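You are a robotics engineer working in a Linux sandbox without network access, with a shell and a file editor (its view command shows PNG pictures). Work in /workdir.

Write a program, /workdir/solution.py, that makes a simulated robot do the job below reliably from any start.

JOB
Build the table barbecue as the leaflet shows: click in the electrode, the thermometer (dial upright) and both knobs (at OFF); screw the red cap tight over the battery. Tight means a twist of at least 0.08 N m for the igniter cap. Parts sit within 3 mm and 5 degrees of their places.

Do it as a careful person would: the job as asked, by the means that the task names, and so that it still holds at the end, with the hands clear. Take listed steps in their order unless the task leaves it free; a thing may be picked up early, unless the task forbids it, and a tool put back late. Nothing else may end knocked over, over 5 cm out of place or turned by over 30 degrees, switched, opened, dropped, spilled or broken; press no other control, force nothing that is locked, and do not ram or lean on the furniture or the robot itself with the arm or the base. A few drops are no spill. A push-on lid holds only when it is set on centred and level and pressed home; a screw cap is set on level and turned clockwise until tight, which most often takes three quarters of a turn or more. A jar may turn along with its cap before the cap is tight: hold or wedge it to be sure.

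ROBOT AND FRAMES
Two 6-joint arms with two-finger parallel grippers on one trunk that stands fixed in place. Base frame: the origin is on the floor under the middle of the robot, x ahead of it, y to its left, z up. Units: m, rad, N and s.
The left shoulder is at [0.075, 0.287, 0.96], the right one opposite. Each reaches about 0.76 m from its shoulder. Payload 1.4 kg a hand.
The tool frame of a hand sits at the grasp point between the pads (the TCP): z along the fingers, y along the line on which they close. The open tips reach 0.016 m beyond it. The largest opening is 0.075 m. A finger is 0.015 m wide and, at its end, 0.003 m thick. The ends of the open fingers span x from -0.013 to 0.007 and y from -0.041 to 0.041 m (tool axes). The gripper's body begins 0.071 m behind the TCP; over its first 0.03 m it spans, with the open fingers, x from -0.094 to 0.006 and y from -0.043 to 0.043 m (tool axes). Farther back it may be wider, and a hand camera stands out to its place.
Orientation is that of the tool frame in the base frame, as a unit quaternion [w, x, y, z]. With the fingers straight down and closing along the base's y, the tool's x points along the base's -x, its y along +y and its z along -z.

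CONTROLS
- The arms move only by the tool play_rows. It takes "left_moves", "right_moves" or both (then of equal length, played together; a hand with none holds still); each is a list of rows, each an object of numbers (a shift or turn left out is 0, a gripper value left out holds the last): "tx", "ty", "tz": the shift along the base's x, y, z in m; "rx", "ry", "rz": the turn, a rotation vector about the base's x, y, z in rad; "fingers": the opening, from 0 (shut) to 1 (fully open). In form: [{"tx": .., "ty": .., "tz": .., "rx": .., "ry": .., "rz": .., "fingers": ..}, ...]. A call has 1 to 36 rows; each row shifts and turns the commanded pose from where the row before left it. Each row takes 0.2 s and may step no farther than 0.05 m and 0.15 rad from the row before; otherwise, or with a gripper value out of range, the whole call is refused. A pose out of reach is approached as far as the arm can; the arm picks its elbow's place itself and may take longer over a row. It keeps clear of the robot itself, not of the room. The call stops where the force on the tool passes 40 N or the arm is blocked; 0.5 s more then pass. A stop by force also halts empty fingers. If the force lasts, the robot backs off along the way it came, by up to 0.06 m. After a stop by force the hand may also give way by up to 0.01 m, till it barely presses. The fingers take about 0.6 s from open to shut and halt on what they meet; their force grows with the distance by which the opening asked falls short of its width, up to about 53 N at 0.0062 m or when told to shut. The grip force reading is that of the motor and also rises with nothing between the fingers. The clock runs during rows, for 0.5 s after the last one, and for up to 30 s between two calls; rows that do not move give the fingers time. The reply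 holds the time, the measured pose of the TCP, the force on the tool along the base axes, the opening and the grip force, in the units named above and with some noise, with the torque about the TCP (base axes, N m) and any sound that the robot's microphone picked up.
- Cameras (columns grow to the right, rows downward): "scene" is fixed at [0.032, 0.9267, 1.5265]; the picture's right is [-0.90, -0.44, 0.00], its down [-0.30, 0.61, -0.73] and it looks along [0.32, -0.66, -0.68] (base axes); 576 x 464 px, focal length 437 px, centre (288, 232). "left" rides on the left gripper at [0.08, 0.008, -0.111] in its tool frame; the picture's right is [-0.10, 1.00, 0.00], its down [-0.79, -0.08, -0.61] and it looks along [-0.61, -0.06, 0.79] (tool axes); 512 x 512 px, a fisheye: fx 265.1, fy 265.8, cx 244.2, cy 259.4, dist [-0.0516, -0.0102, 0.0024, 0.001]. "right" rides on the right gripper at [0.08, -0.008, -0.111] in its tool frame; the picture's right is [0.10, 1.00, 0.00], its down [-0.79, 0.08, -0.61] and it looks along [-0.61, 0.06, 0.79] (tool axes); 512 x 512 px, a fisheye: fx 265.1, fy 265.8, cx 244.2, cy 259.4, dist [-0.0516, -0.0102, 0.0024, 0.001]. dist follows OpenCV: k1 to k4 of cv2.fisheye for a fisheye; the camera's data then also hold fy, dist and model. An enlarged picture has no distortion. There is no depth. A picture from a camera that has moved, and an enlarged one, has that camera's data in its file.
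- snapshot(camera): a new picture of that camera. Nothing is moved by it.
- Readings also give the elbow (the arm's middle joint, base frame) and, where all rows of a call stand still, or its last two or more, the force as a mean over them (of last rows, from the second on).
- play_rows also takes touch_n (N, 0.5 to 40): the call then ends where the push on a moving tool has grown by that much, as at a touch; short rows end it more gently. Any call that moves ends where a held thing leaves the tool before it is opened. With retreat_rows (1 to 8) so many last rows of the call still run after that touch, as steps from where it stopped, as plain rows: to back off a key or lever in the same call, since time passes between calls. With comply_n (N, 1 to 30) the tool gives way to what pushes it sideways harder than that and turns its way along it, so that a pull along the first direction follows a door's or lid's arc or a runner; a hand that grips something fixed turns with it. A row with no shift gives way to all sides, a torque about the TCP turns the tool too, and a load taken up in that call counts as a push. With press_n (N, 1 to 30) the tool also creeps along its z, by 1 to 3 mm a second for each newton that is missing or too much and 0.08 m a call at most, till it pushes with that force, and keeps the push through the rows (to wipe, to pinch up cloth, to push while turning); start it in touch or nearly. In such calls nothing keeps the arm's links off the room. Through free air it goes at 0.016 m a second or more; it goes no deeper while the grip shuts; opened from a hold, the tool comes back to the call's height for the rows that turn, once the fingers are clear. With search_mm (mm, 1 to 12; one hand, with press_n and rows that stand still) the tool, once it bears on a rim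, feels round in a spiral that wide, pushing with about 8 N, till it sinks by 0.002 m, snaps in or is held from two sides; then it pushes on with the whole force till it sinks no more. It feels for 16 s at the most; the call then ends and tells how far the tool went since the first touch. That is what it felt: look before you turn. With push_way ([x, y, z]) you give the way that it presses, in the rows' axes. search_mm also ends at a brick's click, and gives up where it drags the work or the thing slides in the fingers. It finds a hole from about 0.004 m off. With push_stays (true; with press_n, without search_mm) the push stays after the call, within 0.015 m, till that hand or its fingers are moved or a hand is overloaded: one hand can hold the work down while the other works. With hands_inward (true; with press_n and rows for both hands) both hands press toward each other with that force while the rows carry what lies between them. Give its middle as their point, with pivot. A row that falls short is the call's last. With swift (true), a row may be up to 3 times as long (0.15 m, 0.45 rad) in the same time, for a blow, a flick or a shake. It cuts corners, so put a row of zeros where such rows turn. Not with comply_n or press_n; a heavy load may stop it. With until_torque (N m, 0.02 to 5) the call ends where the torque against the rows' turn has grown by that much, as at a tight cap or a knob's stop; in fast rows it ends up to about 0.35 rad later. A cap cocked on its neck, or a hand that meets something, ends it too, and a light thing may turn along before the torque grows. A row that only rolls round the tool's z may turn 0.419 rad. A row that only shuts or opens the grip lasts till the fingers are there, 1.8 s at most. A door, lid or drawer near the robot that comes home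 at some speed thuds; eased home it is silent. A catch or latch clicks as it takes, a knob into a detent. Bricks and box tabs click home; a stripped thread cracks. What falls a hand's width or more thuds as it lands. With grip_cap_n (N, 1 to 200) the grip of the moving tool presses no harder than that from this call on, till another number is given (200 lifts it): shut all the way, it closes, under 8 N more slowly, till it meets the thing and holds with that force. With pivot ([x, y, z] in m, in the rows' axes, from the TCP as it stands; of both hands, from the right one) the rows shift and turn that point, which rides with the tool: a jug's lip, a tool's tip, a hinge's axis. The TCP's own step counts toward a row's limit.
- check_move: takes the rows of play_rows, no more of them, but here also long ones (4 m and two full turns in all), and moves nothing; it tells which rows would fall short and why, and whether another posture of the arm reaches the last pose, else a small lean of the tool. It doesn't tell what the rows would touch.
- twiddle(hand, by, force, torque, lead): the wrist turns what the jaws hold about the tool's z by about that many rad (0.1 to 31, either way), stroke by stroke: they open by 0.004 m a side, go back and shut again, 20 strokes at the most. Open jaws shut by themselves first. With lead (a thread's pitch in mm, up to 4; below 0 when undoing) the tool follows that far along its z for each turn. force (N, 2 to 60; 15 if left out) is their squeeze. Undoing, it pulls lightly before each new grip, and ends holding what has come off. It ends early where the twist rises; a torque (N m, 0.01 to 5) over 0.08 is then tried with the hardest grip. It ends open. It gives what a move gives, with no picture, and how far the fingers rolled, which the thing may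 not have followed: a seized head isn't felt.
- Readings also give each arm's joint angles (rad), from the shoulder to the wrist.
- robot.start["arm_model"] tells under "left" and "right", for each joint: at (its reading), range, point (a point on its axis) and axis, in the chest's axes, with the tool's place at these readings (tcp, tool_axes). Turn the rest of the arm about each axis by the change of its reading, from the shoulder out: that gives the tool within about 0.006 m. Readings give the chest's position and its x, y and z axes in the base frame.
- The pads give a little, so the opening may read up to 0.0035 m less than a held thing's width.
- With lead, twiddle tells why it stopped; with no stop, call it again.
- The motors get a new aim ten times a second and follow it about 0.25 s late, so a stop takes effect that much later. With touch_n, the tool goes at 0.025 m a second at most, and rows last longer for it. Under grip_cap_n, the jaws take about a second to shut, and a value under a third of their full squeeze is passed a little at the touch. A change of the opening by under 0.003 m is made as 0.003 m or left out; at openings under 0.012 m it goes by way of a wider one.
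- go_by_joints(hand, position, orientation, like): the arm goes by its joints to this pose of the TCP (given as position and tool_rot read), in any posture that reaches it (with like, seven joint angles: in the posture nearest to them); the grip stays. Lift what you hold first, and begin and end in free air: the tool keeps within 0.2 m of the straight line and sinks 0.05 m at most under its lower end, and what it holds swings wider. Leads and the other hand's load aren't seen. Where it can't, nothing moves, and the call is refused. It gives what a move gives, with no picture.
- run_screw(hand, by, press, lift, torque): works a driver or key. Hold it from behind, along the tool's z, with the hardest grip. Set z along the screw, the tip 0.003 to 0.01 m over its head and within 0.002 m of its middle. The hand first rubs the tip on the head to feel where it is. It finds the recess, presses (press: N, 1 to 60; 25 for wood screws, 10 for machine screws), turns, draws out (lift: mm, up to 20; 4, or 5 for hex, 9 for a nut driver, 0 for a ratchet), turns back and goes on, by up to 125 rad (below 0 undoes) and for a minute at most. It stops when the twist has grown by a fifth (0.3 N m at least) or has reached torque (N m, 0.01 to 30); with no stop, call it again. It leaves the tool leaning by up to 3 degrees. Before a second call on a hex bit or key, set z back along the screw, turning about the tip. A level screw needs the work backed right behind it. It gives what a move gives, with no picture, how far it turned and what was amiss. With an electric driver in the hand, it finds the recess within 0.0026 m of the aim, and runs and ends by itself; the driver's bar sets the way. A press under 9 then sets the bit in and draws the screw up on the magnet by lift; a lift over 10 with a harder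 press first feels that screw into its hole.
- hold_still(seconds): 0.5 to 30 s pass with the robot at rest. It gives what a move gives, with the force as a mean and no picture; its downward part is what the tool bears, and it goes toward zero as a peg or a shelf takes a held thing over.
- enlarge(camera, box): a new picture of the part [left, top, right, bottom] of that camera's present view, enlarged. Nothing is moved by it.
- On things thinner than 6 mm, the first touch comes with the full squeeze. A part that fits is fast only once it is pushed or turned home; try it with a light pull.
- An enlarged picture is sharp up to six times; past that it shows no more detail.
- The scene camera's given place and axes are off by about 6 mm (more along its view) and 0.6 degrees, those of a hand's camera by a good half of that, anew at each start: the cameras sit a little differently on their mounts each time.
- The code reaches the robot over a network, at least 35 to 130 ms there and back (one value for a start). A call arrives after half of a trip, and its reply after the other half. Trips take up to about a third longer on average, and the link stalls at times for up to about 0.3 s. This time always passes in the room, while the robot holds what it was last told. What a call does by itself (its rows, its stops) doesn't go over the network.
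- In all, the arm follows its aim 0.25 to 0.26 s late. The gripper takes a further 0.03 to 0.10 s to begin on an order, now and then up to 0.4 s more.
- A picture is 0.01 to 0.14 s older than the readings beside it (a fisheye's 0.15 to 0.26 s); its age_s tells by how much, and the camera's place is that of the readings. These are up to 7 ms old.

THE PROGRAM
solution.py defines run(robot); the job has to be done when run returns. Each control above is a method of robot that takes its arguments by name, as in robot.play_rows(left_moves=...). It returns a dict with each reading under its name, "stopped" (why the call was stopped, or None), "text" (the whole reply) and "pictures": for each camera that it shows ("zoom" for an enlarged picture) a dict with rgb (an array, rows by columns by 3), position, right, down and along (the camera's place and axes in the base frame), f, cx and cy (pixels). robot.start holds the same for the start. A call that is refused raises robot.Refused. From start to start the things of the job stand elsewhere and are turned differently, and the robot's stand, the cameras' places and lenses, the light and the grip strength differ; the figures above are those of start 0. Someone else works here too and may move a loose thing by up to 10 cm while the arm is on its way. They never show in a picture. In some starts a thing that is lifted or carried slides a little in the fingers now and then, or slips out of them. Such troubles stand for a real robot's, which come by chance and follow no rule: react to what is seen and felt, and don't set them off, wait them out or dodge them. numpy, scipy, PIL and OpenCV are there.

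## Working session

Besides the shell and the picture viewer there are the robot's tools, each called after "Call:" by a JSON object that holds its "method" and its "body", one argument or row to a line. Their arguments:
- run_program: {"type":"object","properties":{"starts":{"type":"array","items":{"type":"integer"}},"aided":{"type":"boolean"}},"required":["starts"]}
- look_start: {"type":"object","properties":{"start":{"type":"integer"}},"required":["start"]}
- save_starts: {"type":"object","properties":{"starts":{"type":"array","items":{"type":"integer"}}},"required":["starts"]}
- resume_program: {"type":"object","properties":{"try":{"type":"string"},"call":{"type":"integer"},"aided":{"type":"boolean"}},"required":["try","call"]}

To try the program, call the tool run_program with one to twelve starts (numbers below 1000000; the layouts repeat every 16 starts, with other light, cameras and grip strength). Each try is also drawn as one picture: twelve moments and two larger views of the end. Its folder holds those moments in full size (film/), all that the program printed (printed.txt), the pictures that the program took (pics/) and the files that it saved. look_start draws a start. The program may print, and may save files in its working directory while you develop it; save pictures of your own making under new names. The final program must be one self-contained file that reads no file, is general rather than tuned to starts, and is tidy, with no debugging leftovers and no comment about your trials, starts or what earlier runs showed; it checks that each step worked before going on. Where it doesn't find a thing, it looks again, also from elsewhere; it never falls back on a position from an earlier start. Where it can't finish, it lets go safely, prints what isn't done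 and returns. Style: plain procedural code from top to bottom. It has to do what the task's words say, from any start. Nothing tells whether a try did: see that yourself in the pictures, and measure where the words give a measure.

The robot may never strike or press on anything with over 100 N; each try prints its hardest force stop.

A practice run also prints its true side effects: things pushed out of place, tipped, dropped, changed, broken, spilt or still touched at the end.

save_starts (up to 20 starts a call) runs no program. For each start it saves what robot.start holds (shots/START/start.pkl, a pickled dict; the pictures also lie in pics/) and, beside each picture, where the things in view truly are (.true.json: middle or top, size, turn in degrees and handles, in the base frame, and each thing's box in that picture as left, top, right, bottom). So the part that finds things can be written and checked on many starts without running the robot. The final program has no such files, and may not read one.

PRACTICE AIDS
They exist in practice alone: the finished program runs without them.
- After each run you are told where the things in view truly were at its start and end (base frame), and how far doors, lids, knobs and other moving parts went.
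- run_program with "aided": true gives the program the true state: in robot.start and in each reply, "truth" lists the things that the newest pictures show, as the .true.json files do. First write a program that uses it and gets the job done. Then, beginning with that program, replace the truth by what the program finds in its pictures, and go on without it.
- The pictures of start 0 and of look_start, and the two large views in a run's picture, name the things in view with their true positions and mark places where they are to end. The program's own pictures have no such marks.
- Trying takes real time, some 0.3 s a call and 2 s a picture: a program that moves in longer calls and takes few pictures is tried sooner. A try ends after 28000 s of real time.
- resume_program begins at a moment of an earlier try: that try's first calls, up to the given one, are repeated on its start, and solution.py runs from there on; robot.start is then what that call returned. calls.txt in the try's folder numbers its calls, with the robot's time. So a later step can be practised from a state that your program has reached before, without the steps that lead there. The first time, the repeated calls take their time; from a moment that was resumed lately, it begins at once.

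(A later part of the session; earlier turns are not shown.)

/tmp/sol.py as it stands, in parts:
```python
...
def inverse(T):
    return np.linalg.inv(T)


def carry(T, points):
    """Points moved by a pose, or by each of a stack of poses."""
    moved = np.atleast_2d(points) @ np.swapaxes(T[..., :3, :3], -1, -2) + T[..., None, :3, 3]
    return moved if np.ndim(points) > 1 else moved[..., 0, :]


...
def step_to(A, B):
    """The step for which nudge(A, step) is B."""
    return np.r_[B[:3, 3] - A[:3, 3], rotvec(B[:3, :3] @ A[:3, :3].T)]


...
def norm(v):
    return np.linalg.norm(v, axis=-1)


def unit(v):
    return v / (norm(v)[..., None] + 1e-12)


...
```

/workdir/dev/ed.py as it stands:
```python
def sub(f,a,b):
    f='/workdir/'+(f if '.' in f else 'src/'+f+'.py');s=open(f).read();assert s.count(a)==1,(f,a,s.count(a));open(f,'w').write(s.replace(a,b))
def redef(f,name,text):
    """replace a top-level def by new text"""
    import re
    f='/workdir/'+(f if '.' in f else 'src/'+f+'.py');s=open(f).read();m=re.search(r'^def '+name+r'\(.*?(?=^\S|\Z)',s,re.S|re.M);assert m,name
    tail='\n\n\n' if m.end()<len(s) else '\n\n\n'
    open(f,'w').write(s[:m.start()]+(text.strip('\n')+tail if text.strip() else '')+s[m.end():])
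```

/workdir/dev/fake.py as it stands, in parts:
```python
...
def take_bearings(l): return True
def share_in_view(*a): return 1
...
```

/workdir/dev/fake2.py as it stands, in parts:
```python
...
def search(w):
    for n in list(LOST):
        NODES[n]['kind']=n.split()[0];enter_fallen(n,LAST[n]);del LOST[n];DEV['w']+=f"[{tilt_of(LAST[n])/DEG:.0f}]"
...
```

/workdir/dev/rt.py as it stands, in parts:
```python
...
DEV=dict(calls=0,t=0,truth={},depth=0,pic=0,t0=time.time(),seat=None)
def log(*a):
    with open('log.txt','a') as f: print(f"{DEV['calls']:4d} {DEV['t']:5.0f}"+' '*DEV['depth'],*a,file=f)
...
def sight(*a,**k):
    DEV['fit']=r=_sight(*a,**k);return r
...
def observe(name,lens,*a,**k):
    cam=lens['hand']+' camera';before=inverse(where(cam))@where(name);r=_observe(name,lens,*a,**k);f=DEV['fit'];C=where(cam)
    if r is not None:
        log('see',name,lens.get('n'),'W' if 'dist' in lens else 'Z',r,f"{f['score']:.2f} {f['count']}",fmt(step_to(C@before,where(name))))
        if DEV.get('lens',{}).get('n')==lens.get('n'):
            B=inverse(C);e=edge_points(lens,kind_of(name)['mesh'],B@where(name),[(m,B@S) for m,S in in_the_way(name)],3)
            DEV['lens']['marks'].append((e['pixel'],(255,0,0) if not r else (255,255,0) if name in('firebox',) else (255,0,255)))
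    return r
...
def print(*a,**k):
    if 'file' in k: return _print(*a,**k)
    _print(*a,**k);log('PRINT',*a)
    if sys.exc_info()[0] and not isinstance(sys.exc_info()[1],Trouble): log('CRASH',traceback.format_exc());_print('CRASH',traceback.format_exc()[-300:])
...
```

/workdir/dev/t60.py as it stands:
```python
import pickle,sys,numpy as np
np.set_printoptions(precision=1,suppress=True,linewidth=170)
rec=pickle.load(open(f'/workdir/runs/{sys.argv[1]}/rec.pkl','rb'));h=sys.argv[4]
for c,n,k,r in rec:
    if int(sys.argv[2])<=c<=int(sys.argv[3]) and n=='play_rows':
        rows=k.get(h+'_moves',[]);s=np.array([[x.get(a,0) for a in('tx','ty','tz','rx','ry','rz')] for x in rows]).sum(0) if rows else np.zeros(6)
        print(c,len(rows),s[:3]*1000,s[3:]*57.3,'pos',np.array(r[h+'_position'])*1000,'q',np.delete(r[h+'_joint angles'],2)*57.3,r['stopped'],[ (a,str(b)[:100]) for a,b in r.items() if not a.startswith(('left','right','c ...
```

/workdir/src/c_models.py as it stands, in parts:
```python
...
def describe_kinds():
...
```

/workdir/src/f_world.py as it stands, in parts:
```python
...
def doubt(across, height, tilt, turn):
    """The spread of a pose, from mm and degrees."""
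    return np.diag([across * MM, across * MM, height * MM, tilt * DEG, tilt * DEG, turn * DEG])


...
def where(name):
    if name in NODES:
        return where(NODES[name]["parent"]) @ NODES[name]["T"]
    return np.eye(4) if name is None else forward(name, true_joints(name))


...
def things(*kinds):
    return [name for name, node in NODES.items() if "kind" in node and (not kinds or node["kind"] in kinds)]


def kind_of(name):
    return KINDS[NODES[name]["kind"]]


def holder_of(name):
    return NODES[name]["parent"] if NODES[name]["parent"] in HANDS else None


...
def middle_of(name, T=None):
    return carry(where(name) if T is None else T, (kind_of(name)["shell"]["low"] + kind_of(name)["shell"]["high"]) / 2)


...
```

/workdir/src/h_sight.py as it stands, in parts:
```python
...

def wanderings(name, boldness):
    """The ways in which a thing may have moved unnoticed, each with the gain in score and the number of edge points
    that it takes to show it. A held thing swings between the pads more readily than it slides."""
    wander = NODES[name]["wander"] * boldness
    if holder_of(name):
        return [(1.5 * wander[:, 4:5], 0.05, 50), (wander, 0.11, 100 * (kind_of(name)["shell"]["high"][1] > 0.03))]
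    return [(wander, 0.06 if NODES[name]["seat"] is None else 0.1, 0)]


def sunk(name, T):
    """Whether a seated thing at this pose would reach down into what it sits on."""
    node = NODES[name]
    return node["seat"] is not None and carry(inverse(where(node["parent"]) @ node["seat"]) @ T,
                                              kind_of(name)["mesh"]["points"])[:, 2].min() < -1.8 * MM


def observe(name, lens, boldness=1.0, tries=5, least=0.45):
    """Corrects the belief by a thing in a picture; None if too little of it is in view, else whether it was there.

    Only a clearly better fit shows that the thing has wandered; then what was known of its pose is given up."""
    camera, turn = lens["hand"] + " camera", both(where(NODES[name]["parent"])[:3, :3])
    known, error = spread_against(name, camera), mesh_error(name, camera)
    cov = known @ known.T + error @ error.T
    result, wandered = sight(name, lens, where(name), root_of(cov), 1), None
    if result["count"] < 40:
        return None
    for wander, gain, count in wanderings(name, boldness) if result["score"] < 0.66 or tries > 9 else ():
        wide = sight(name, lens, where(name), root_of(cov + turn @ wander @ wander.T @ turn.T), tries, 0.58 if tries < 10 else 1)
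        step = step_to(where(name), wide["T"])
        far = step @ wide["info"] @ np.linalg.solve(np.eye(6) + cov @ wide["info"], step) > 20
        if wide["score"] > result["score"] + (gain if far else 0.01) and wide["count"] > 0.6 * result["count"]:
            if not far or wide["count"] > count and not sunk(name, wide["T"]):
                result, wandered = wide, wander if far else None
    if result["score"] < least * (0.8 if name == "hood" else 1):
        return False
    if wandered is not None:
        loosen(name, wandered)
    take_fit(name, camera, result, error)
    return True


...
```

```bash
cd /workdir && python - <<'E'
import glob,re,numpy as np
for f in sorted(glob.glob('runs/04[6-9]*/log.txt')):
    v=[(int(m[1]),float(m[3]),int(m[4])) for m in re.finditer(r'see firebox (\d+) W (\w+) (\S+) (\d+)',open(f).read())]
    a=np.array(v);lo=a[(a[:,1]<.56)]
    print(f[5:16],len(a),np.percentile(a[:,1],[5,25,50,75]),'low:',' '.join(f'{int(c)}:{s:.2f}/{int(n)}' for c,s,n in lo[:14]))
E
sed -n 1,60p src/h_sight.py; W=200 ./lg 049_start61 1395 1558 | grep -vE ' > |marks|home_in|friction|TRAVEL|see (firebox|stand)' | cut -c1-150 | head -90
```

```text
046_start52 236 [0.56   0.6175 0.65   0.71  ] low: 39:0.55/604 46:0.55/543 520:0.54/181 969:0.53/347 1049:0.53/373 1054:0.51/393 1058:0.53/373 1068:0.51/360 1075:0.52/381 1079:0.53/118
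046_start53 183 [0.591 0.65  0.72  0.76 ] low: 901:0.53/362 906:0.55/323 909:0.52/345
047_start55 69 [0.604 0.64  0.68  0.72 ] low: 
047_start56 38 [0.597  0.6125 0.67   0.7   ] low: 
048_start58 155 [0.57  0.605 0.66  0.725] low: 637:0.53/407 639:0.55/340 641:0.52/321 647:0.51/315 663:0.51/383
048_start59 154 [0.5565 0.62   0.68   0.74  ] low: 656:0.55/358 677:0.55/388 871:0.52/411 894:0.51/348 915:0.53/382 918:0.51/323 921:0.55/353 931:0.50/304
049_start57 178 [0.4985 0.6025 0.65   0.7   ] low: 528:0.49/592 530:0.48/517 532:0.48/447 534:0.50/440 547:0.49/412 551:0.54/671 554:0.46/677 570:0.49/665 572:0.49/613 574:0.43/513 651:0.46/206 817:0.54/487 830:0.50/462
049_start61 184 [0.57 0.62 0.65 0.71] low: 414:0.54/760 451:0.53/772 776:0.54/382
049_start62 152 [0.5455 0.59   0.62   0.64  ] low: 347:0.52/218 535:0.54/107 541:0.49/154 678:0.52/321 682:0.55/418 728:0.55/269 755:0.55/362 758:0.52/354 762:0.50/356 773:0.55/324 780:0.54/363 1094:0.51/166
049_start63 191 [0.56 0.64 0.7  0.75] low: 88:0.38/254 391:0.54/127 618:0.50/111 635:0.47/97 733:0.54/323 741:0.54/328 1297:0.54/157
# ---------------------------------------------------------------- looking at things that are known

GAZE = np.array([-0.17, 0, 0.985])
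PLATE_MESH = solid([block(30, 0, 125, 430, 780, 840, "hand")])
LINK_MESH = solid([block(0, 0, 36, 36, -30, 290, "hand")])


def picture(hand, around=None):
    """A new picture of a hand's camera, enlarged about these points if any are given."""
    camera = hand + " camera"
    pixels = project(ARMS[hand]["lens"], carry(inverse(where(camera)), around if around is not None else np.zeros((1, 3))))
    middle, half = (pixels.max(0) + pixels.min(0)) / 2, max(np.ptp(pixels, axis=0).max() / 2 + 10, 45)
    if around is None or half > 150:
        lens = RIG["robot"].snapshot(camera=hand)["pictures"][hand]
    else:
        box = np.r_[np.clip(middle - half, 0, 472), np.clip(middle + half, 40, 512)]
        lens = RIG["robot"].enlarge(camera=hand, box=[int(v) for v in box])["pictures"]["zoom"] | {"box": box}
    return dict(lens, hand=hand, q=ARMS[hand]["q"], gap=ARMS[hand]["gap"])


def in_the_way(*apart):
    """The meshes that may hide something, with their poses."""
    meshes = [(kind_of(name)["mesh"], where(name)) for name in things() if name not in apart] + [(PLATE_MESH, np.eye(4))]
    for hand in HANDS:
        q = true_joints(hand)
        joints, swing = arm_chain(hand, q)[0], rot_z(SIDE[hand] * q[0])
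        meshes += [(hand_at(ARMS[hand]["gap"])["mesh"], where(hand)), (LINK_MESH, pose(swing @ rot_y(q[1]), joints[1])),
                   (LINK_MESH, pose(swing @ rot_y(q[1] + q[2]), joints[2]) @ shift(-0.06, 0, 0))]
    return meshes


def outlook(name, lens):
    """Where a picture was taken from and what may hide a thing in it; for a picture that was kept, as it was then."""
    return lens.get("outlook") or (where(lens["hand"] + " camera"), in_the_way(name))


def mesh_error(name, camera):
    """A mesh that is a little too large or too small is seen at a wrong distance."""
    return np.c_[doubt(0.15, 0.15, 0.15, 0.15), np.r_[0.012 * (middle_of(name) - where(camera)[:3, 3]), 0, 0, 0]]


def sight(name, lens, T, spread, tries, enough=0.58):
    """Fits a thing to a picture, from this pose and then from others about it, without changing the belief."""
    (C, others), facts = outlook(name, lens), kind_of(name)

    def better(result):
        return result if result["score"] > best["score"] + 0.005 and result["count"] > 0.6 * first["count"] else best

    best = first = fit(lens, C, facts["mesh"], T, spread, others)
    if tries == 1 or first["count"] < 40:
        return best
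    for step in np.random.default_rng(0).standard_normal((tries - 1, 6)) @ spread.T:
        if best["score"] < enough:
            best = better(fit(lens, C, facts["mesh"], nudge(T, step), spread * 0.7, others))
    for _ in range(3):
        before = best
        for echo in facts["echoes"]:
            best = better(fit(lens, C, facts["mesh"], best["T"] @ echo, spread * 0.3, others, 2))
        if best is before:
            break
1398 2175 see thermometer 1398 W True 0.57 318 1.9 -1.4 1.2 |1.9 3.2 0.7
1398 2175 SEAT thermometer believed 0.9 1.1 17.0 |-4.3 0.2 -49.0 true [-0.4 3.7 17.1] tilt 7 yaw -49
1398 2175 SAVE put thermometer real 1827
1401 2183 see thermometer 1401 W True 0.61 315 -0.3 0.8 -0.6 |0.8 0.7 0.5
1402 2183 see thermometer 1402 Z True 0.72 340 -0.7 0.3 0.2 |0.4 1.4 -1.1
1405 2187 see thermometer 1405 Z True 0.69 342 -0.3 0.9 -1.1 |0.3 0.4 -0.1
1412 2196 lower 4 calls [3.2 -0.4 15.3] -> [-0.6 0.3 8.8] rot [-0.1 -0.9 -0.2]
1412 2196 PRINT thermometer: the hand does not get down to it
1412 2196 RECOVER thermometer
1412 2196 BACK_OFF left
1415 2199 stand now [0.3 -9.1] missing 0
1417 2202 see thermometer 1417 W True 0.56 311 -1.0 0.5 -0.6 |0.1 0.2 0.2
1418 2202 see thermometer 1418 Z True 0.70 326 0.5 -0.2 0.4 |-0.0 -0.1 -0.1
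1420 2205 see thermometer 1420 Z True 0.70 316 0.3 -0.1 0.1 |-0.1 -0.0 -0.1
1424 2210 lower 4 calls [0.3 0.4 12.8] -> [0.3 0.3 0.3] rot [0.3 0.5 0.4]
1425 2211 MAKE_FAST thermometer
1425 2211 SET_UPRIGHT thermometer
1425 2211 FIND_MARKS thermometer
1426 2211 see thermometer 1426 Z True 0.71 292 0.1 0.1 0.5 |0.0 -0.0 -0.6
1426 2211 see thermometer 1426 Z True 0.71 293 -0.0 0.1 0.1 |0.1 -0.1 1.0
1427 2214 FIND_MARKS thermometer
1428 2214 see thermometer 1428 Z True 0.68 292 -0.1 0.0 0.0 |0.0 -0.0 -0.0
1428 2214 see thermometer 1428 Z True 0.68 292 -0.1 0.0 0.0 |0.0 -0.0 -0.0
1428 2214 PRESS_HOME thermometer
1431 2220 see hood 1431 W True 0.68 162 0.6 0.1 -0.0 |-0.0 -0.1 0.1
1432 2220 see thermometer 1432 Z True 0.64 283 -0.0 0.0 0.0 |-0.0 -0.1 -0.0
1432 2220 SEAT thermometer believed 0.1 -1.1 9.9 |-6.1 -2.7 -0.3 true [-3.2 2. 9.1] tilt 7 yaw 0
1435 2226 see hood 1435 W True 0.67 161 1.0 -0.5 0.7 |-0.1 -0.2 0.0
1436 2226 see thermometer 1436 Z True 0.64 283 -0.0 0.0 0.1 |0.0 -0.1 -0.2
1436 2226 SEAT thermometer believed 0.2 -1.2 9.5 |-6.1 -2.6 -0.5 true [-2.9 2. 9.1] tilt 6 yaw 0
1436 2226 TROUBLE press_home it does not click
1436 2226 LET_GO thermometer
1439 2232 TROUBLE make_fast it does not click
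1439 2232 PRINT thermometer: it does not click
1439 2232 RECOVER thermometer
1439 2232 BACK_OFF left
1442 2235 stand now [0.2 -8.7] missing 0
1445 2245 see thermometer 1445 W True 0.66 329 -0.5 -1.0 1.0 |0.1 -0.1 -0.4
1446 2245 see thermometer 1446 Z True 0.76 364 1.5 0.2 0.4 |0.6 -2.4 1.0
1449 2249 see thermometer 1449 Z True 0.76 398 0.8 -0.1 0.4 |0.0 -0.7 0.0
1453 2254 lower 4 calls [0.3 -0.3 13.9] -> [0.6 -0.6 0.3] rot [0.1 0.9 0.1]
1454 2256 MAKE_FAST thermometer
1454 2256 SET_UPRIGHT thermometer
1454 2256 FIND_MARKS thermometer
1455 2256 see thermometer 1455 Z True 0.70 396 1.1 1.5 -0.0 |1.6 -0.9 -0.9
1455 2256 see thermometer 1455 Z True 0.70 396 0.0 0.1 0.1 |0.1 -0.0 -0.1
1455 2256 PRESS_HOME thermometer
1458 2262 see hood 1458 W True 0.74 172 0.6 -1.9 0.7 |-0.1 -0.2 -0.3
1459 2262 see thermometer 1459 Z True 0.68 396 -0.3 -0.3 0.1 |-0.5 0.4 -0.1
1459 2262 SEAT thermometer believed -1.0 0.1 7.7 |-2.8 0.7 -0.6 true [-2.6 1. 7.1] tilt 5 yaw -1
1462 2268 see hood 1462 W True 0.72 167 0.4 -2.9 0.7 |-0.4 -0.2 -0.2
1463 2268 see thermometer 1463 Z False 0.09 398 0.0 -0.0 0.0 |-0.0 0.0 -0.0
1463 2268 TROUBLE press_home it has shifted in the fingers
1463 2268 LET_GO thermometer
1466 2276 TROUBLE make_fast it has shifted in the fingers
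1466 2276 PRINT thermometer: it has shifted in the fingers
1466 2276 RECOVER thermometer
1466 2276 BACK_OFF left
1470 2283 stand now [0.2 -8.8] missing 0
1470 2283 PLAN_FETCH thermometer
1470 2283 TAKE thermometer left cost 1.9
1472 2287 see thermometer 1472 W True 0.53 324 -2.3 -6.9 8.8 |-1.3 -1.7 -2.8
1473 2287 see thermometer 1473 Z True 0.60 326 -1.6 -0.6 1.7 |-0.9 0.0 -2.3
1476 2291 see thermometer 1476 Z True 0.64 312 -0.4 -0.5 2.4 |-0.2 -0.4 -5.2
1480 2296 lower 3 calls [0.4 0. 10.9] -> [0.9 -0.1 -3.5] rot [0.1 0.2 0.4]
1484 2301 see thermometer 1484 Z True 0.53 321 0.1 0.3 0.9 |0.6 0.0 -0.7
1484 2301 held -2.8 0.3 -5.4 |-0.1 -0.4 0.9
1484 2301 SAVE took thermometer real 1926
1484 2301 SET_DOWN thermometer table [365. 5. 0.9]
1488 2313 see thermometer 1488 W True 0.63 286 -0.0 0.0 -0.3 |0.1 -0.0 0.0
1494 2321 lower 5 calls [0.5 -1.6 14.8] -> [-0.3 0.2 9.7] rot [0.5 -0. -0.4]
1494 2321 LET_GO thermometer
1498 2326 see thermometer 1498 W True 0.62 295 0.6 1.1 -0.0 |0.4 -0.1 2.7
1499 2326 see thermometer 1499 Z True 0.68 320 -0.0 -0.2 0.1 |-0.1 0.1 -0.1
1499 2326 SAVE down thermometer real 1941
1499 2326 TAKE thermometer left cost 1.4
1503 2330 see thermometer 1503 W True 0.60 297 -0.5 1.5 -0.3 |0.2 0.0 0.0
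1504 2330 see thermometer 1504 Z True 0.68 318 -0.1 -0.1 0.2 |-0.1 0.1 -0.1
1506 2332 see thermometer 1506 Z True 0.67 319 0.1 1.0 0.1 |0.1 0.1 0.1
1512 2340 lower 3 calls [-1.3 0.2 13.6] -> [-0.6 1.2 0.2] rot [0.7 0.4 -0.2]
1516 2344 see thermometer 1516 Z True 0.63 311 -0.1 -1.4 0.7 |0.4 1.4 -2.7
1516 2344 held -1.6 0.6 -4.0 |0.2 -0.8 3.0
1516 2344 SAVE took thermometer real 1949
1516 2344 FIND_MARKS thermometer
1517 2344 see thermometer 1517 Z True 0.63 310 0.0 0.0 0.4 |0.0 0.1 -0.1
1517 2344 see thermometer 1517 Z True 0.63 310 0.0 0.0 0.2 |-0.3 -0.6 0.5
1517 2344 FEED_IN thermometer roll 0
1521 2356 see hood 1521 W True 0.64 152 -0.1 -0.5 -0.1 |-0.1 0.0 0.1
1521 2356 see thermometer 1521 W True 0.55 301 -0.1 0.0 -0.0 |0.0 0.1 0.0
1521 2356 SEAT thermometer believed -1.0 0.1 66.2 |-0.5 -0.8 -0.4 true [-2.3 -0. 66.] tilt 1 yaw 0
```

```bash
cd /workdir && cat src/l_turn.py; grep -n -A14 'def thermometer' src/c_models.py; W=200 ./lg 049_start61 1424 1470 | grep -E ' > |lower|home_in' | cut -c1-150; python dev/t60.py 049_start61 1425 1464 left | cut -c1-170
```

```text
# ---------------------------------------------------------------- turning what stands in its seat

THREAD = 2 * MM
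TIGHT = 0.13


def orbit(name, tool, angles):
    """The poses of a tool when it has gone round the upright axis of a thing by these angles."""
    point = where(name)[:3, 3]
    return np.array([shift(*point) @ spin(a) @ shift(*-point) @ tool for a in angles])


def free_turn(name, hand, tool, wanted):
    """How much of a turn round the thing the arm has room for, starting from this pose."""
    angles = np.linspace(0, wanted, 2 + int(abs(wanted) / 0.05))
    tools = orbit(name, tool, angles)
    q = joints_for(hand, tools)
    dots = hand_at(ARMS[hand]["gap"] + 0.004)["shell"]["dots"]
    reach = np.minimum(arm_room(hand, q) / 0.07, arm_room(hand, joints_for(hand, raised(tools, 0.035))) / 0.03)
    room = np.minimum(reach, clearance(carry(tools, dots), obstacles(name)) / 0.002)
    fine = (room >= min(room[0], 1)) & (clearance(forearm_points(hand, np.nan_to_num(q)), room_bodies()) > 0.01)
    return angles[max(np.argmin(np.r_[fine, False]) - 1, 0)]


def go_round(name, hand, angle, sink=0.0, pace=0.7):
    shares = np.linspace(0, 1, 2 + int(abs(angle) / 0.03))
    tools = orbit(name, where(hand), angle * shares)
    tools[:, 2, 3] -= sink * shares
    if drive(hand, joints_for(hand, tools), pace, 2):
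        raise Trouble("the hand was stopped while it turned")


def reach_back(name, hand, grip, angle):
    """Opens, goes back round the thing and lines up on it again; grip is the tool's pose in the thing's frame."""
    set_fingers(hand, NODES[name]["width"] + 0.012)
    go_round(name, hand, free_turn(name, hand, where(hand), angle))
    for _ in range(2):
        observe(host_of(name), picture(hand))
        aim = where(name) @ grip
        aim = orbit(name, aim, [yaw_of(where(hand) @ inverse(aim))])[0]
        if home_in(hand, aim, inverse(grip)[None, :3, 3], MM, 2 * DEG, 9 * DEG, 3):
            break


def screw_tight(name, seat):
    """Turns the cap clockwise, stroke by stroke, till it resists with more than the twist that the leaflet asks for."""
    hand, arm = holder_of(name), ARMS[holder_of(name)]
    grip = pose(pointing(0), (0, 0, 0.024))
    set_node(name, "firebox", raised(seat, 0.003), doubt(0.3, 1, 0.5, 0), wander=doubt(0.3, 1, 0.5, 0))
    readings = []
    for stroke in range(36):
        room = -free_turn(name, hand, where(hand), -2.1 if stroke else -1.05)
        steps = int(np.ceil(room / 0.45))
        for step in range(steps):
            go_round(name, hand, -room / steps, THREAD * room / steps / (2 * np.pi))
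            readings.append(arm["torque"][2])
            if len(readings) > 6 and np.median(readings[-3:]) > np.percentile(readings, 30) + TIGHT:
                return
        reach_back(name, hand, grip, 2.1)
        set_fingers(hand, 0, 30)
        if abs(arm["gap"] - NODES[name]["width"]) > 4 * MM:
            raise Trouble("the fingers missed it")
    raise Trouble("it does not get tight")


def turn_wanted(name, seat):
    """How far the thermometer has to be turned; the cap always goes on clockwise."""
    return -2.0 if name == "cap" else -yaw_of(inverse(where(host_of(name)) @ seat) @ where(name))


def plan_turn(name, seat):
    """The grip on a round part in its seat from which it can be turned farthest the way it has to go."""
    facts, wanted = kind_of(name), turn_wanted(name, seat)
    standing = spin(yaw_of(inverse(where(host_of(name)) @ seat) @ where(name)))
    costs = seat_stop(name, seat @ standing, facts["tools"], facts["widths"], obstacles(name))["costs"]
    steps = np.arange(2 + int(abs(wanted) / (2 * np.pi) * ROUND))
    worst = np.maximum.accumulate([np.roll(costs, -k if wanted > 0 else k, 2) for k in steps])
    short = steps[-1] - steps
    total = (worst + (facts["costs"] + facts["shunned"])[..., None]).T + 0.5 * short + REGRIP * (short > 0) + 30 * (steps == 0)
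    start, way, side, _ = np.unravel_index(total.argmin(), total.shape)
    return dict(hand=HANDS[side], tool=spin(2 * np.pi * start / ROUND) @ facts["tools"][way], point=facts["points"][way],
                width=facts["widths"][way], way=way, cost=total.min())


def set_upright(name, seat):
    """Turns the thermometer in its grommet as far as this grip allows, and tells whether its dial came upright."""
    hand = holder_of(name)
    for _ in range(6):
        if not find_marks(name, hand):
            raise Trouble("its dial is not to be seen")
        wanted = turn_wanted(name, seat)
        room = free_turn(name, hand, where(hand), wanted)
        if abs(wanted) < 1.5 * DEG or abs(room) < min(0.5 * abs(wanted), 0.1):
            break
        go_round(name, hand, room)
    return abs(turn_wanted(name, seat)) < 2.5 * DEG


151:def thermometer_pieces():
152-    """The top of the dial is at +y."""
153-    arc = [(r * np.cos(a), r * np.sin(a)) for r, way in ((16.15, 1), (13.85, -1)) for a in np.linspace(0.79, 1.49, 4)[::way]]
154-    return ([lathe([(0.5, -0.8), (2.55, 3.2), (2.55, 24.25)], "steel", sides=12),
155-             lathe([(20, 24.25), (20, 34.25), (18.6, 36), (16.9, 36), (16.89, 36)], ["steel"] * 3 + ["black"], sides=32),
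156-             turned(block(7.6, 0, 6.1, 0.6, 36, 36.1, "red"), rot_z(-2.4)),
157-             lathe([(1.5, 36), (1.5, 36.15)], "white", sides=8),
158-             loft([[(x, y, z) for x, y in arc] for z in (36, 36.05)], "lime")],
159-            [lathe([(2.5, 0), (2.5, 24)], "steel", sides=6), lathe([(20.3, 24), (20.3, 36)], "steel", sides=16)])
160-
161-
162-def pad_middle(pitch, overlap):
163-    """The point of the pad that lies this far over the lowest point of a finger that is tipped by pitch."""
164-    x, z = np.meshgrid(np.arange(-14, 7, 0.2), np.arange(-10, 16.1, 0.2))
165-    levels, back, front = np.array(FINGER)[:, :3].T
1424 2210 > [-0. -0. -4.] w [-1. 0. -0.] did [-0.3 0.3 -4.3] at [0.3 0.3 0.3] F [4. -0.7 0.9] 
1424 2210 lower 4 calls [0.3 0.4 12.8] -> [0.3 0.3 0.3] rot [0.3 0.5 0.4]
1447 2247 > [2.9 -1.9 8.] w [0. 2.5 1.7] did [4.9 -2.4 9.6] at [1.8 -0.4 1.2] F [-2.2 2.1 -0.6] 
1447 2247 home_in 1 calls [-3. 2.1 -8.4] -> [1.8 -0.4 1.2] rot [-0.3 0.3 0.1]
1449 2249 home_in 0 calls [0.3 -0.3 1.9] -> [0.3 -0.3 1.9] rot [-0.5 0.3 0.]
1450 2250 > [-0.2 0.2 -4.] did [-0.1 0.1 -4.2] at [0.2 -0.2 9.7] F [-0.8 0.9 0.4] 
1451 2252 > [-0.1 0.1 -4.] did [0.3 0.1 -4.2] at [0.5 -0. 5.5] F [-1. 1.1 0.4] 
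1452 2253 > [-0.3 0. -4.] w [-1. 0. -0.] did [-0.4 -1.2 -3.5] at [0. -1.2 2.] F [0.1 0.1 0.5] 
1453 2254 > [-0. 0.7 -2.5] w [-0.6 0. 0.] did [0.6 0.7 -1.6] at [0.6 -0.6 0.3] F [-0.4 0.3 0.8] 
1453 2254 lower 4 calls [0.3 -0.3 13.9] -> [0.6 -0.6 0.3] rot [0.1 0.9 0.1]
1425 2 [0 0 0] [0. 0. 0.] pos [489.7 166.1 950.3] q [ 14.1  36.2  63.1  69.2  69.6 -52.4] None []
1427 12 [-4.4  3.6 -0.9] [ 0.5 -0.7 50. ] pos [486.1 169.4 949.8] q [16.2 27.2 78.  51.9 87.1 -2.4] None []
1429 15 [0 0 0] [0. 0. 0.] pos [485.  169.8 938.3] q [16.2 26.2 82.4 47.6 87.2 -2.1] None []
1430 6 [0 0 0] [0. 0. 0.] pos [485.3 169.9 941. ] q [16.2 26.7 80.8 49.2 87.2 -2.1] None []
1433 15 [0 0 0] [0. 0. 0.] pos [483.3 169.6 929.6] q [16.2 26.  84.5 45.6 87.2 -2. ] None []
1434 6 [0 0 0] [0. 0. 0.] pos [485.8 169.8 940.3] q [16.2 26.9 80.8 49.1 87.3 -2.1] None []
1437 2 [0 0 0] [0. 0. 0.] pos [485.3 170.3 939.8] q [16.1 26.8 81.  49.1 87.3 -2.1] None []
1438 4 [-2.9  0.8 11.5] [ 0.2  0.7 -0. ] pos [485.3 169.6 950. ] q [16.2 26.8 78.6 51.5 87.3 -2.1] None []
1439 8 [-0.4  0.6 24.8] [ 0.  -0.1  0.1] pos [485.3 170.9 974.2] q [16.2 26.9 73.  57.1 87.7 -2.1] None []
1440 2 [0 0 0] [0. 0. 0.] pos [485.  170.5 974.6] q [16.3 26.9 72.9 57.3 87.7 -2.1] None []
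1441 9 [-56.6 -27.6  39.4] [ 4.9  0.2 31.3] pos [ 429.   143.3 1014.9] q [ 25.8  22.   69.9  71.4 105.3  35.1] None []
1443 36 [ 49.8  32.5 -37. ] [  52.2   36.5 -126.6] pos [475.5 176.3 979.3] q [ 30.5  28.7  75.7  71.  112.6 -96.5] None []
1444 7 [ 6.3 -9.  -6.7] [  5.    5.4 -13.9] pos [481.2 168.3 970.1] q [  30.9   29.4   76.8   70.8  113.4 -112.1] None []
1447 4 [ 2.1 -1.8  8.4] [ 1.1 -2.8  1.5] pos [485.5 164.4 979.9] q [  31.9   29.7   75.3   70.9  115.8 -110.2] None []
1448 6 [  6.1  -6.8 -23.8] [-0.1 -1.  -0.1] pos [489.8 159.7 957.5] q [  32.2   31.1   78.3   66.   116.  -109.9] None []
1450 3 [-0.1  0.1 -4. ] [0.3 0.5 0. ] pos [489.8 159.5 953.4] q [  32.2   31.7   78.3   66.   116.1 -109.7] None []
1451 3 [-0.   0.1 -4. ] [0.3 0.5 0. ] pos [490.1 159.5 949.1] q [  32.2   32.3   78.3   65.9  116.1 -109.7] None []
1452 3 [-0.3  0.  -4. ] [-0.  -0.1 -0. ] pos [489.7 158.8 945.5] q [  32.3   32.3   79.1   65.1  116.1 -109.7] None []
1453 3 [ 0.5  2.3 -2.5] [-0.  -0.   0.3] pos [490.6 160.5 943.8] q [  32.1   32.4   79.4   64.6  116.1 -109.7] None []
1454 2 [0 0 0] [0. 0. 0.] pos [490.7 161.1 942.9] q [  32.2   32.5   79.7   64.3  116.8 -109.6] None []
1456 15 [0 0 0] [0. 0. 0.] pos [491.  162.6 937.4] q [  32.9   32.3   82.8   60.9  119.8 -109.4] None []
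1457 6 [0 0 0] [0. 0. 0.] pos [491.  161.9 940.7] q [  32.3   32.4   80.9   62.9  117.6 -109.4] None []
1460 15 [0 0 0] [0. 0. 0.] pos [494.5 167.9 923.4] q [  33.    33.4   86.2   56.2  123.2 -108.7] None []
1461 6 [0 0 0] [0. 0. 0.] pos [494.6 166.1 928.2] q [  32.1   33.4   83.    59.6  119.3 -108.7] None []
1464 2 [0 0 0] [0. 0. 0.] pos [493.1 166.6 928.1] q [  32.1   33.3   83.    60.1  119.2 -108.6] None []
```

```bash
cd /workdir && cat > dev/t67.py <<'E'
# neighbours in the wide pictures taken before a grasp
import sys
exec(open('/workdir/dev/rt.py').read())
import re
describe_kinds();os.chdir('/tmp');tot=0
for d in sorted(sum([glob.glob(f'/workdir/runs/{a}*') for a in sys.argv[1:]],[])):
    txt=open(d+'/log.txt').read().split('\n');ns=[];on=None
    for l in txt:
        if ' TAKE ' in l: on=l.split()[3]
        m=re.search(r'see \S+( \d)? (\d+) W',l)
        if on and m: ns.append(int(m[2]));on=None
    out=[]
    for n in ns:
        if not os.path.exists(d+f'/ov/{n:04d}.pkl'): continue
        lens,st=pickle.load(open(d+f'/ov/{n:04d}.pkl','rb'));NODES.clear()
        for k,v in pickle.loads(st).items(): globals()[k].update(v)
        camera=lens['hand']+' camera';take_bearings(lens)
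        for name in things(*STOCK):
            offset=carry(inverse(where(camera)),middle_of(name))
            if NODES[name]['parent']=='table' and name!='firebox' and norm(offset)<.36 and unit(offset)[2]>.68 and share_in_view(name,lens)>.6:
                b=where(name);r=observe(name,lens,tries=3);tot+=1;mv=norm(step_to(b,where(name))[:3])/MM
                if r is False or mv>5: out.append(f"{n} {name} {r} {DEV['fit']['score']:.2f} mv {mv:.0f} d {norm(offset):.2f} c {unit(offset)[2]:.2f}")
    print(d[-11:],len(ns),tot,out,flush=True)
E
(python dev/t67.py 046 048 > /tmp/f1.txt 2>&1 &); time python dev/t67.py 049; cat /tmp/f1.txt
python - <<'E'
import glob,re,numpy as np
for f in sorted(glob.glob('runs/04[6-9]*/log.txt')):
    t=open(f).read();o=[]
    for m in re.finditer(r'SEAT (\S+)( \d)? believed \S+ \S+ (\S+) \|(\S+) (\S+) .*\n.*MAKE_FAST',t):
        l=np.hypot(float(m[4]),float(m[5]))
        if l>2.5: o.append(f'{m[1]} {l:.1f}')
    print(f[5:16],o)
E
```

```text
049_start57 24 60 ['651 grate 1 True 0.62 mv 8 d 0.17 c 0.99', '651 grate 2 True 0.71 mv 11 d 0.24 c 0.78', '704 grate 2 True 0.66 mv 6 d 0.17 c 0.98', '742 battery True 0.78 mv 5 d 0.16 c 0.83', '841 battery True 0.64 mv 7 d 0.17 c 0.94']
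049_start61 32 144 ['160 rack True 0.57 mv 5 d 0.28 c 0.76', '160 cup False 0.24 mv 0 d 0.16 c 0.98']
049_start62 21 216 []
049_start63 25 294 ['601 tent 2 False 0.43 mv 0 d 0.16 c 0.98', '618 tent 2 False 0.42 mv 0 d 0.16 c 0.98', '635 tent 2 False 0.35 mv 0 d 0.17 c 0.99', '652 tent 2 False 0.39 mv 0 d 0.18 c 1.00', '652 thermometer False 0.14 mv 0 d 0.15 c 0.77', '764 tent 2 False 0.41 mv 0 d 0.22 c 0.99', '764 thermometer False 0.19 mv 0 d 0.26 c 0.86', '902 tent 2 False 0.43 mv 0 d 0.29 c 0.78', '935 tent 2 False 0.37 mv 0 d 0.21 c 0.96', '935 thermometer False 0.19 mv 0 d 0.26 c 0.74', '1140 tent 2 True 0.61 mv 7 d 0.22 c 0.85', '1140 thermometer False 0.17 mv 0 d 0.19 c 0.99']
046_start52 26 79 ['240 burner 1 True 0.72 mv 5 d 0.17 c 0.97', '240 knob 1 True 0.76 mv 5 d 0.20 c 0.86', '978 rack True 0.70 mv 6 d 0.15 c 0.73']
046_start53 19 116 ['262 burner 2 True 0.66 mv 5 d 0.18 c 1.00']
048_start58 24 178 ['192 burner 2 False 0.20 mv 0 d 0.17 c 0.98']
048_start59 23 231 ['818 rack True 0.66 mv 11 d 0.26 c 0.74']
046_start52 []
046_start53 []
047_start55 []
047_start56 []
048_start58 ['knob 9.6']
048_start59 []
049_start57 ['tent 20.4', 'tent 24.1']
049_start61 []
049_start62 []
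049_start63 []
real	0m56.727s
user	1m3.643s
sys	0m0.279s
```

```bash
cd /workdir && python - <<'E'
exec(open('dev/ed.py').read())
redef('h_sight','wanderings','''
def wanderings(name, boldness, score):
    """The ways in which a thing may have moved unnoticed, each with the gain in score and the number of edge points
    that it takes to show it. A held thing swings between the pads more readily than it slides; the firebox and the
    hood stay where they are unless they are knocked."""
    wander = NODES[name]["wander"] * boldness
    if holder_of(name):
        return [(1.5 * wander[:, 4:5], 0.05, 50), (wander, 0.11, 100 * (kind_of(name)["shell"]["high"][1] > 0.03))]
    knocked = [(KNOCKED, 0.1, 150)] * 2 * (name in ("firebox", "hood") and score < 0.58)
    return [(wander, 0.06 if NODES[name]["seat"] is None else 0.1, 0)] + knocked
''')
sub('h_sight','wanderings(name, boldness) if result','wanderings(name, boldness, result["score"]) if result')
sub('h_sight','GAZE = ','KNOCKED = doubt(7, 0, 0, 2)\nGAZE = ')
sub('h_sight','[(KNOCKED, 0.1, 150)] * 2 * (name in ("firebox", "hood") and score < 0.58)','[(KNOCKED, 0.1, 150)] * (name == "firebox" and score < 0.58)')
sub('h_sight',"the firebox and the\n    hood stay where they are unless they are knocked.","the firebox stays\n    where it is unless it is knocked.")
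sub('h_sight','''            if not far or wide["count"] > count and not sunk(name, wide["T"]):''','''            if not far or wide["count"] > count and (wide["score"] > result["score"] + 0.2 or not sunk(name, wide["T"])):''')
E
cat > dev/t68.py <<'E'
# firebox fits with a low score, again
import sys
exec(open('/workdir/dev/rt.py').read())
import re
describe_kinds();os.chdir('/tmp')
for d in sorted(sum([glob.glob(f'/workdir/runs/{a}*') for a in sys.argv[1:]],[])):
    out=[]
    for n in sorted({int(m[1]) for m in re.finditer(r'see firebox (\d+) W (\w+) (\S+) (\d+)',open(d+'/log.txt').read()) if float(m[3])<.58 and int(m[1])>65}):
        lens,st=pickle.load(open(d+f'/ov/{n:04d}.pkl','rb'));NODES.clear()
        for k,v in pickle.loads(st).items(): globals()[k].update(v)
        cam=lens['hand']+' camera';b=inverse(where(cam))@where('firebox');r=take_bearings(lens);mv=step_to(where(cam)@b,where('firebox'))
        s=sight('firebox',lens,where('firebox'),doubt(.2,.2,.1,.1),1)
        out.append(f"{n}:{s['score']:.2f}/{norm(mv[:3])/MM:.0f}"+('' if r else str(r)))
    print(d[-11:],' '.join(out),flush=True)
E
(python dev/t68.py 046 048 > /tmp/f1.txt 2>&1 &); time python dev/t68.py 049; cat /tmp/f1.txt
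```

```text
Traceback (most recent call last):
  File "/workdir/dev/t68.py", line 11, in <module>
    cam=lens['hand']+' camera';b=inverse(where(cam))@where('firebox');r=take_bearings(lens);mv=step_to(where(cam)@b,where('firebox'))
                                                                        ~~~~~~~~~~~~~^^^^^^
  File "/workdir/src/h_sight.py", line 125, in take_bearings
    seen = observe("firebox", lens)
  File "<string>", line 61, in observe
  File "/workdir/src/h_sight.py", line 93, in observe
    for wander, gain, count in wanderings(name, boldness, result["score"]) if result["score"] < 0.66 or tries > 9 else ():
                               ~~~~~~~~~~^^^^^^^^^^^^^^^^^^^^^^^^^^^^^^^^^
  File "/workdir/src/h_sight.py", line 72, in wanderings
    knocked = [(KNOCKED, 0.1, 150)] * (name == "firebox" and score < 0.58)
              ~~~~~~~~~~~~~~~~~~~~~~^~~~~~~~~~~~~~~~~~~~~~~~~~~~~~~~~~~~~~
TypeError: can't multiply sequence by non-int of type 'numpy.bool'Traceback (most recent call last):
  File "/workdir/dev/t68.py", line 11, in <module>
    cam=lens['hand']+' camera';b=inverse(where(cam))@where('firebox');r=take_bearings(lens);mv=step_to(where(cam)@b,where('firebox'))
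                                                                        ~~~~~~~~~~~~~^^^^^^
  File "/workdir/src/h_sight.py", line 125, in take_bearings
    seen = observe("firebox", lens)
  File "<string>", line 61, in observe
  File "/workdir/src/h_sight.py", line 93, in observe
    for wander, gain, count in wanderings(name, boldness, result["score"]) if result["score"] < 0.66 or tries > 9 else ():
                               ~~~~~~~~~~^^^^^^^^^^^^^^^^^^^^^^^^^^^^^^^^^
  File "/workdir/src/h_sight.py", line 72, in wanderings
    knocked = [(KNOCKED, 0.1, 150)] * (name == "firebox" and score < 0.58)
              ~~~~~~~~~~~~~~~~~~~~~~^~~~~~~~~~~~~~~~~~~~~~~~~~~~~~~~~~~~~~
TypeError: can't multiply sequence by non-int of type 'numpy.bool'

real	0m1.225s
user	0m1.158s
sys	0m0.051s
```

```bash
cd /workdir && python - <<'E'
exec(open('dev/ed.py').read())
sub('h_sight','[(KNOCKED, 0.1, 150)] * (name == "firebox" and score < 0.58)','[(KNOCKED, 0.1, 150)] if name == "firebox" and score < 0.58 else []')
E
grep -nE '(\]|\)) \* (\(|bool|[a-z_]+\b)' src/*.py | grep -E '\] \* |\)\) \* |things\(.*\) \* |names_of\(.*\) \* ' | cut -c1-190 | grep -vE '\* (MM|DEG|UP|np\.)' | head -40
(python dev/t68.py 046 048 > /tmp/f1.txt 2>&1 &); time python dev/t68.py 049; cat /tmp/f1.txt
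```

```text
src/b_mesh.py:26:    paints = [paint] * bands if isinstance(paint, str) else paint
src/b_mesh.py:79:    marked = ((normals[f] * normals[g]).sum(1) < 0.85) | (paint[f] != paint[g])
src/c_models.py:15:    return [loft(rings, "hand"), loft(rings[:, ::-1] * (1, -1, 1), "hand")]
src/c_models.py:111:    return [(points, faces, paint[:1] * len(faces))], [prism(roof[:3] + roof[-2:], -74, 74, "brown")]
src/d_fit.py:11:    return X[..., :2] * (bent / r)[..., None] * (lens["f"], lens["fy"]) + (lens["cx"], lens["cy"])
src/d_fit.py:63:        far = offset[face] / np.minimum((directions[ray] * normals[face]).sum(1), -1e-9)
src/d_fit.py:78:    length = np.r_[0, np.cumsum(norm(unit(A) - unit(B)) * lens["f"])]
src/d_fit.py:82:    P = A[k] + share[:, None] * (B[k] - A[k])
src/d_fit.py:87:    across = along[:, ::-1] * (-1, 1)
src/d_fit.py:112:    line = points["pixel"][:, None] + offsets[None, :, None] * across
src/d_fit.py:113:    profile = sum(sample(picture_tones(lens), line + k * across[..., ::-1] * (1, -1)) for k in (-2, 0, 2)) / 3
src/d_fit.py:168:        size = norm(np.ptp(mesh["points"], axis=0)) * scale
src/d_fit.py:188:        result = dict(T=T, info=J.T * w @ J * weight, pull=J.T @ (w * (aim - A @ dz)) * weight,
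src/e_arm.py:74:    upper, fore, swing = q[..., 1:2], q[..., 1:2] + q[..., 2:3], SIDE[hand] * q[..., :1]
src/f_world.py:79:    share = np.hstack([np.eye(6), np.eye(6)[:, 1:4] * sag, np.eye(6), np.zeros((6, 3))])
src/g_motion.py:48:    play(hand, [{"fingers": float(np.clip(gap / WIDEST, 0, 1))}] + [{}] * wait, grip_cap_n=squeeze)
src/g_motion.py:66:            rows += [row_of(step / count)] * count
src/g_motion.py:70:    return play(hand, rows + [{}] * wait, **options)
src/g_motion.py:106:        short = (step - arm["encoders"] - arm["lag"] + before) * arm["heading"] * (arm["heading"] * heading < 0)
src/g_motion.py:118:    return (step - left)[3:] * (1, 1, abs(step[5]) > twist)
src/g_motion.py:176:    return bodies + room_bodies() + [(TRUNK, np.eye(4))] + [(SLAB, raised(where("table"), UNSEEN))] * (not RIG["surveyed"])
src/h_sight.py:27:        joints, swing = arm_chain(hand, q)[0], rot_z(SIDE[hand] * q[0])
src/h_sight.py:69:    wander = NODES[name]["wander"] * boldness
src/i_find.py:38:    pixels = pixels[sample(in_the_open(lens).astype(np.uint8), pixels[None])[0] * in_picture(lens, pixels) > 0]
src/i_find.py:106:        return list(facts["rests"]) + [np.eye(4), shift(0, 0, IN_RACK)] * (kind_name == "thermometer")
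src/i_find.py:150:    down, right = np.gradient(picture_tones(lens), axis=(0, 1)) * plain[..., None]
src/i_find.py:183:            lines = mean_over(edges, yaw, lambda n, k, part: level_view(k)[2][part] * twice[n]).real
src/i_find.py:197:        found += [(top, group)] * bool(group)
src/i_find.py:268:    FALLEN.update([name] * fallen)
src/i_find.py:351:    for name in things(*STOCK, "stand") * calibrated(hand):
src/i_gone.py:71:        R = rot(unit(np.cross(UP, T[:3, 2])) * (tilt_of(rest) - tilt_of(T))) @ T[:3, :3]
src/i_gone.py:117:        for turn, nearer in ((0, 0), (0.6, 0.05), (-0.6, -0.05)) * (name not in FALLEN):
src/j_plan.py:156:        rolled = alike(facts, raised(seat @ pose(rot_y(roll)), facts["shell"]["high"][0] * abs(roll)))
src/j_plan.py:255:            up = unit(UP - jaws[2] * jaws)
src/k_handle.py:130:    NODES[name]["origin"] = [("table", NODES[name]["T"], 1.0)] * (NODES[name]["parent"] == "table" and name not in FALLEN)
src/k_handle.py:148:    best = max((sight(name, lens, T, spread, 1) for T in swings), key=lambda result: result["score"] * min(result["count"], 80))
src/k_handle.py:266:        tried = shift(*away + aside * across + ahead * across[::-1] * (1, -1), 0) @ seat
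src/m_job.py:127:        search(["firebox"] + names_of(kind_name) * (not loose()))
049_start57 181:0.57/2 357:0.55/1 385:0.57/0 528:0.69/8 530:0.70/7 532:0.70/8 534:0.69/6 547:0.64/8 551:0.70/8 554:0.68/9 570:0.66/9 572:0.66/8 574:0.66/9 620:0.57/2 651:0.42/2 770:0.58/1 812:0.57/4 814:0.56/2 817:0.53/1 820:0.54/0 830:0.45/2 837:0.54/2
049_start61 220:0.56/3 224:0.56/1 282:0.56/2 412:0.54/1 414:0.53/1 417:0.54/1 451:0.51/1 455:0.54/1 570:0.58/1 678:0.54/1 680:0.54/2 725:0.55/0 776:0.54/2 1000:0.55/2 1060:0.52/1
049_start62 347:0.50/1 483:0.57/1 535:0.47/5 541:0.49/1 644:0.58/1 678:0.53/1 682:0.53/1 704:0.54/2 709:0.55/1 728:0.54/0 739:0.56/1 755:0.53/1 758:0.50/0 762:0.50/1 773:0.53/1 780:0.52/1 860:0.54/2 1000:0.55/1 1094:0.24/4
049_start63 88:0.59/11 391:0.50/1 618:0.43/2 635:0.43/2 731:0.54/1 733:0.53/1 737:0.53/1 741:0.52/1 755:0.56/1 759:0.56/1 1170:0.35/3 1297:0.59/4
046_start52 520:0.51/1 646:0.59/3 764:0.56/1 771:0.56/0 786:0.56/1 925:0.56/0 955:0.57/0 969:0.53/0 1046:0.54/1 1049:0.52/1 1054:0.51/1 1058:0.52/1 1068:0.51/1 1075:0.52/1 1079:0.52/2 1092:0.54/2
046_start53 256:0.53/0 665:0.58/1 859:0.56/0 898:0.57/1 901:0.54/1 906:0.52/1 909:0.53/0
048_start58 348:0.57/1 350:0.56/1 478:0.56/1 480:0.55/1 637:0.51/1 639:0.53/2 641:0.50/0 645:0.54/1 647:0.51/0 663:0.49/1 686:0.57/1
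048_start59 652:0.53/2 656:0.56/1 662:0.57/1 664:0.55/1 677:0.55/1 868:0.55/1 871:0.53/1 894:0.49/2 915:0.54/2 918:0.49/0 921:0.48/1 931:0.49/1
real	2m54.446s
user	3m10.925s
sys	0m0.363s
```

```bash
cd /workdir && python - <<'E'
import glob,re,numpy as np
for f in sorted(glob.glob('runs/04[2-9]*/log.txt')):
    t=open(f).read().split('\n');o=[]
    for i,l in enumerate(t):
        if 'CHECK_SEATED' in l:
            n=l.split('CHECK_SEATED ')[1].strip();s=[]
            for m in t[i+1:i+14]:
                if ' SEAT ' in m or 'TROUBLE' in m: break
                k=re.search(r'see '+n+r' \d+ (\w) (\w+) (\S+) (\d+)',m)
                if k: s.append(f'{k[1]}{k[2][0]}{k[3]}/{k[4]}')
            if len(s)<2 or any(x[1]=='F' or float(x[2:6])<.52 for x in s): o.append(n+' '+' '.join(s))
    print(f[5:16],o)
E
grep -n -A12 'def set_node' src/f_world.py; W=170 ./lg 048_start58 745 764 | grep -vE 'friction|firebox'
```

```text
042_start38 ['grate 1 WT0.56/799 ZF0.47/781 WT0.56/799', 'grate 2 WT0.54/785 ZT0.49/824 WT0.54/784']
042_start44 ['grate 1 WT0.57/814 ZF0.42/819 WT0.53/821', 'grate 2 WT0.50/794 ZT0.46/760 WT0.50/792']
043_start48 ['grate 2 WT0.51/764 ZT0.50/780 WT0.53/778']
043_start49 []
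045_start50 []
045_start51 ['grate 1 WT0.52/807 ZT0.58/813 WT0.51/807', 'grate 2 WT0.52/730 WT0.51/730 WT0.52/733']
046_start52 ['grate 2 WT0.50/772 ZT0.46/849 WT0.50/774', 'grate 1 WT0.52/812 ZT0.51/848 WT0.52/835']
046_start53 []
047_start55 []
047_start56 []
048_start58 ['grate 1 WT0.57/778 ZT0.51/808 WT0.56/780']
048_start59 ['grate 1 WT0.53/803 ZT0.46/836 WT0.52/803', 'grate 2 WT0.48/814 ZT0.48/845 WT0.48/811']
049_start57 ['tent 3 WF0.72/182 ZF0.77/186 WT0.72/182 WF0.73/182', 'grate 2 WT0.52/851 ZT0.46/881 WT0.52/850', 'hood WT0.59/192 WF0.61/196 WT0.61/192']
049_start61 []
049_start62 ['grate 1 WT0.51/786 ZT0.48/738 WT0.51/790', 'grate 2 WT0.47/820 ZF0.45/821 WT0.48/822', 'hood WT0.49/143 WT0.48/140 WT0.49/142']
049_start63 []
26:def set_node(name, parent, T, spread, **facts):
27-    """Enters a node, or gives it a new pose that owes nothing to its past."""
28-    node = NODES.setdefault(name, {})
29-    if "places" not in node:
30-        node["places"] = new_places(np.zeros(6))
31-    node.update(parent=parent, T=T, **facts)
32-    places = node["places"]
33-    BELIEF["cov"][places] = 0
34-    BELIEF["cov"][:, places] = 0
35-    loosen(name, spread)
36-
37-
38-def loosen(name, spread):
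 745 1135 > [0.7 -0.1 -0.2] did [0.9 -0. -2.] at [-0.1 0.1 -1.7] F [-2.1 1.2 -0.2] 
 745 1135 home_in 2 calls [-1.2 0.4 1.8] -> [-0.1 0.1 -1.7] rot [0.1 0.2 0.]
 746 1135 see knob 1 746 W True 0.64 239 0.0 -0.0 -0.0 |0.0 -0.0 -0.0
 746 1135 SEAT knob 1 believed 0.1 0.1 15.9 |-0.2 0.1 -0.0 true [-0.7 -1.8 15.5] tilt 0 yaw -1
 746 1135 home_in 0 calls [0.1 -0.1 -1.6] -> [0.1 -0.1 -1.6] rot [0.1 0.2 -0.]
 747 1136 > [-0.1 0.1 -2.5] did [-0.2 0. -2.5] at [-0.1 -0.1 17.4] F [-2.1 0.8 0.] 
 748 1138 > [0.1 0.1 -2.5] did [1.3 -0.7 -2.] at [1.2 -0.8 15.4] F [-1.8 1.5 -0.3] 
 749 1139 > [-0.7 0.5 -2.5] did [-0.7 0.4 -1.6] at [0.5 -0.4 13.8] F [-0.8 0.7 0.9] 
 750 1141 > [-0.3 0.2 -2.5] did [-0.1 -0.3 -1.6] at [0.4 -0.7 12.2] F [-1. 0.3 3.1] 
 751 1142 > [-0.2 0.4 -2.5] w [-0.6 0. 0.] did [0.5 -0.3 0.3] at [0.8 -1. 12.5] F [0.3 -0.2 11.2] 
 752 1143 > [0. 0. 3.1] did [-0.1 0.2 -0.7] at [0.8 -0.8 11.8] F [1.9 -0.7 -0.7] 
 752 1143 lower 6 calls [0.1 -0.1 19.9] -> [0.8 -0.8 11.8] rot [0. 0.9 0.2]
 754 1143 see knob 1 754 Z True 0.68 245 0.8 0.8 -1.3 |4.6 -9.3 -1.2
 754 1143 SEAT knob 1 believed -0.1 1.3 6.3 |8.6 4.3 -1.0 true [-0.8 -2.8 2.5] tilt 9 yaw -2
 754 1143 MAKE_FAST knob 1
 754 1143 PRESS_HOME knob 1
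 758 1150 see knob 1 758 Z True 0.66 244 -0.4 -0.1 0.2 |-0.3 0.4 0.0
 758 1150 SEAT knob 1 believed -0.1 1.1 6.1 |8.6 3.9 -0.9 true [-0.8 -2.8 1.5] tilt 9 yaw -2
 760 1156 LET_GO knob 1
 764 1160 see knob 1 764 W True 0.66 245 0.9 0.0 0.5 |0.6 -1.0 -0.6
 764 1160 SEAT knob 1 believed 0.0 0.8 0.3 |1.0 0.5 -0.6 true [-0.7 -0.8 -0.5] tilt 0 yaw -2
 764 1160 SAVE put knob 1 real 731
 764 1160 TAKE battery left cost 0.1
 764 1160 TRAVEL left [325. 195. 825.] tilt 10
```

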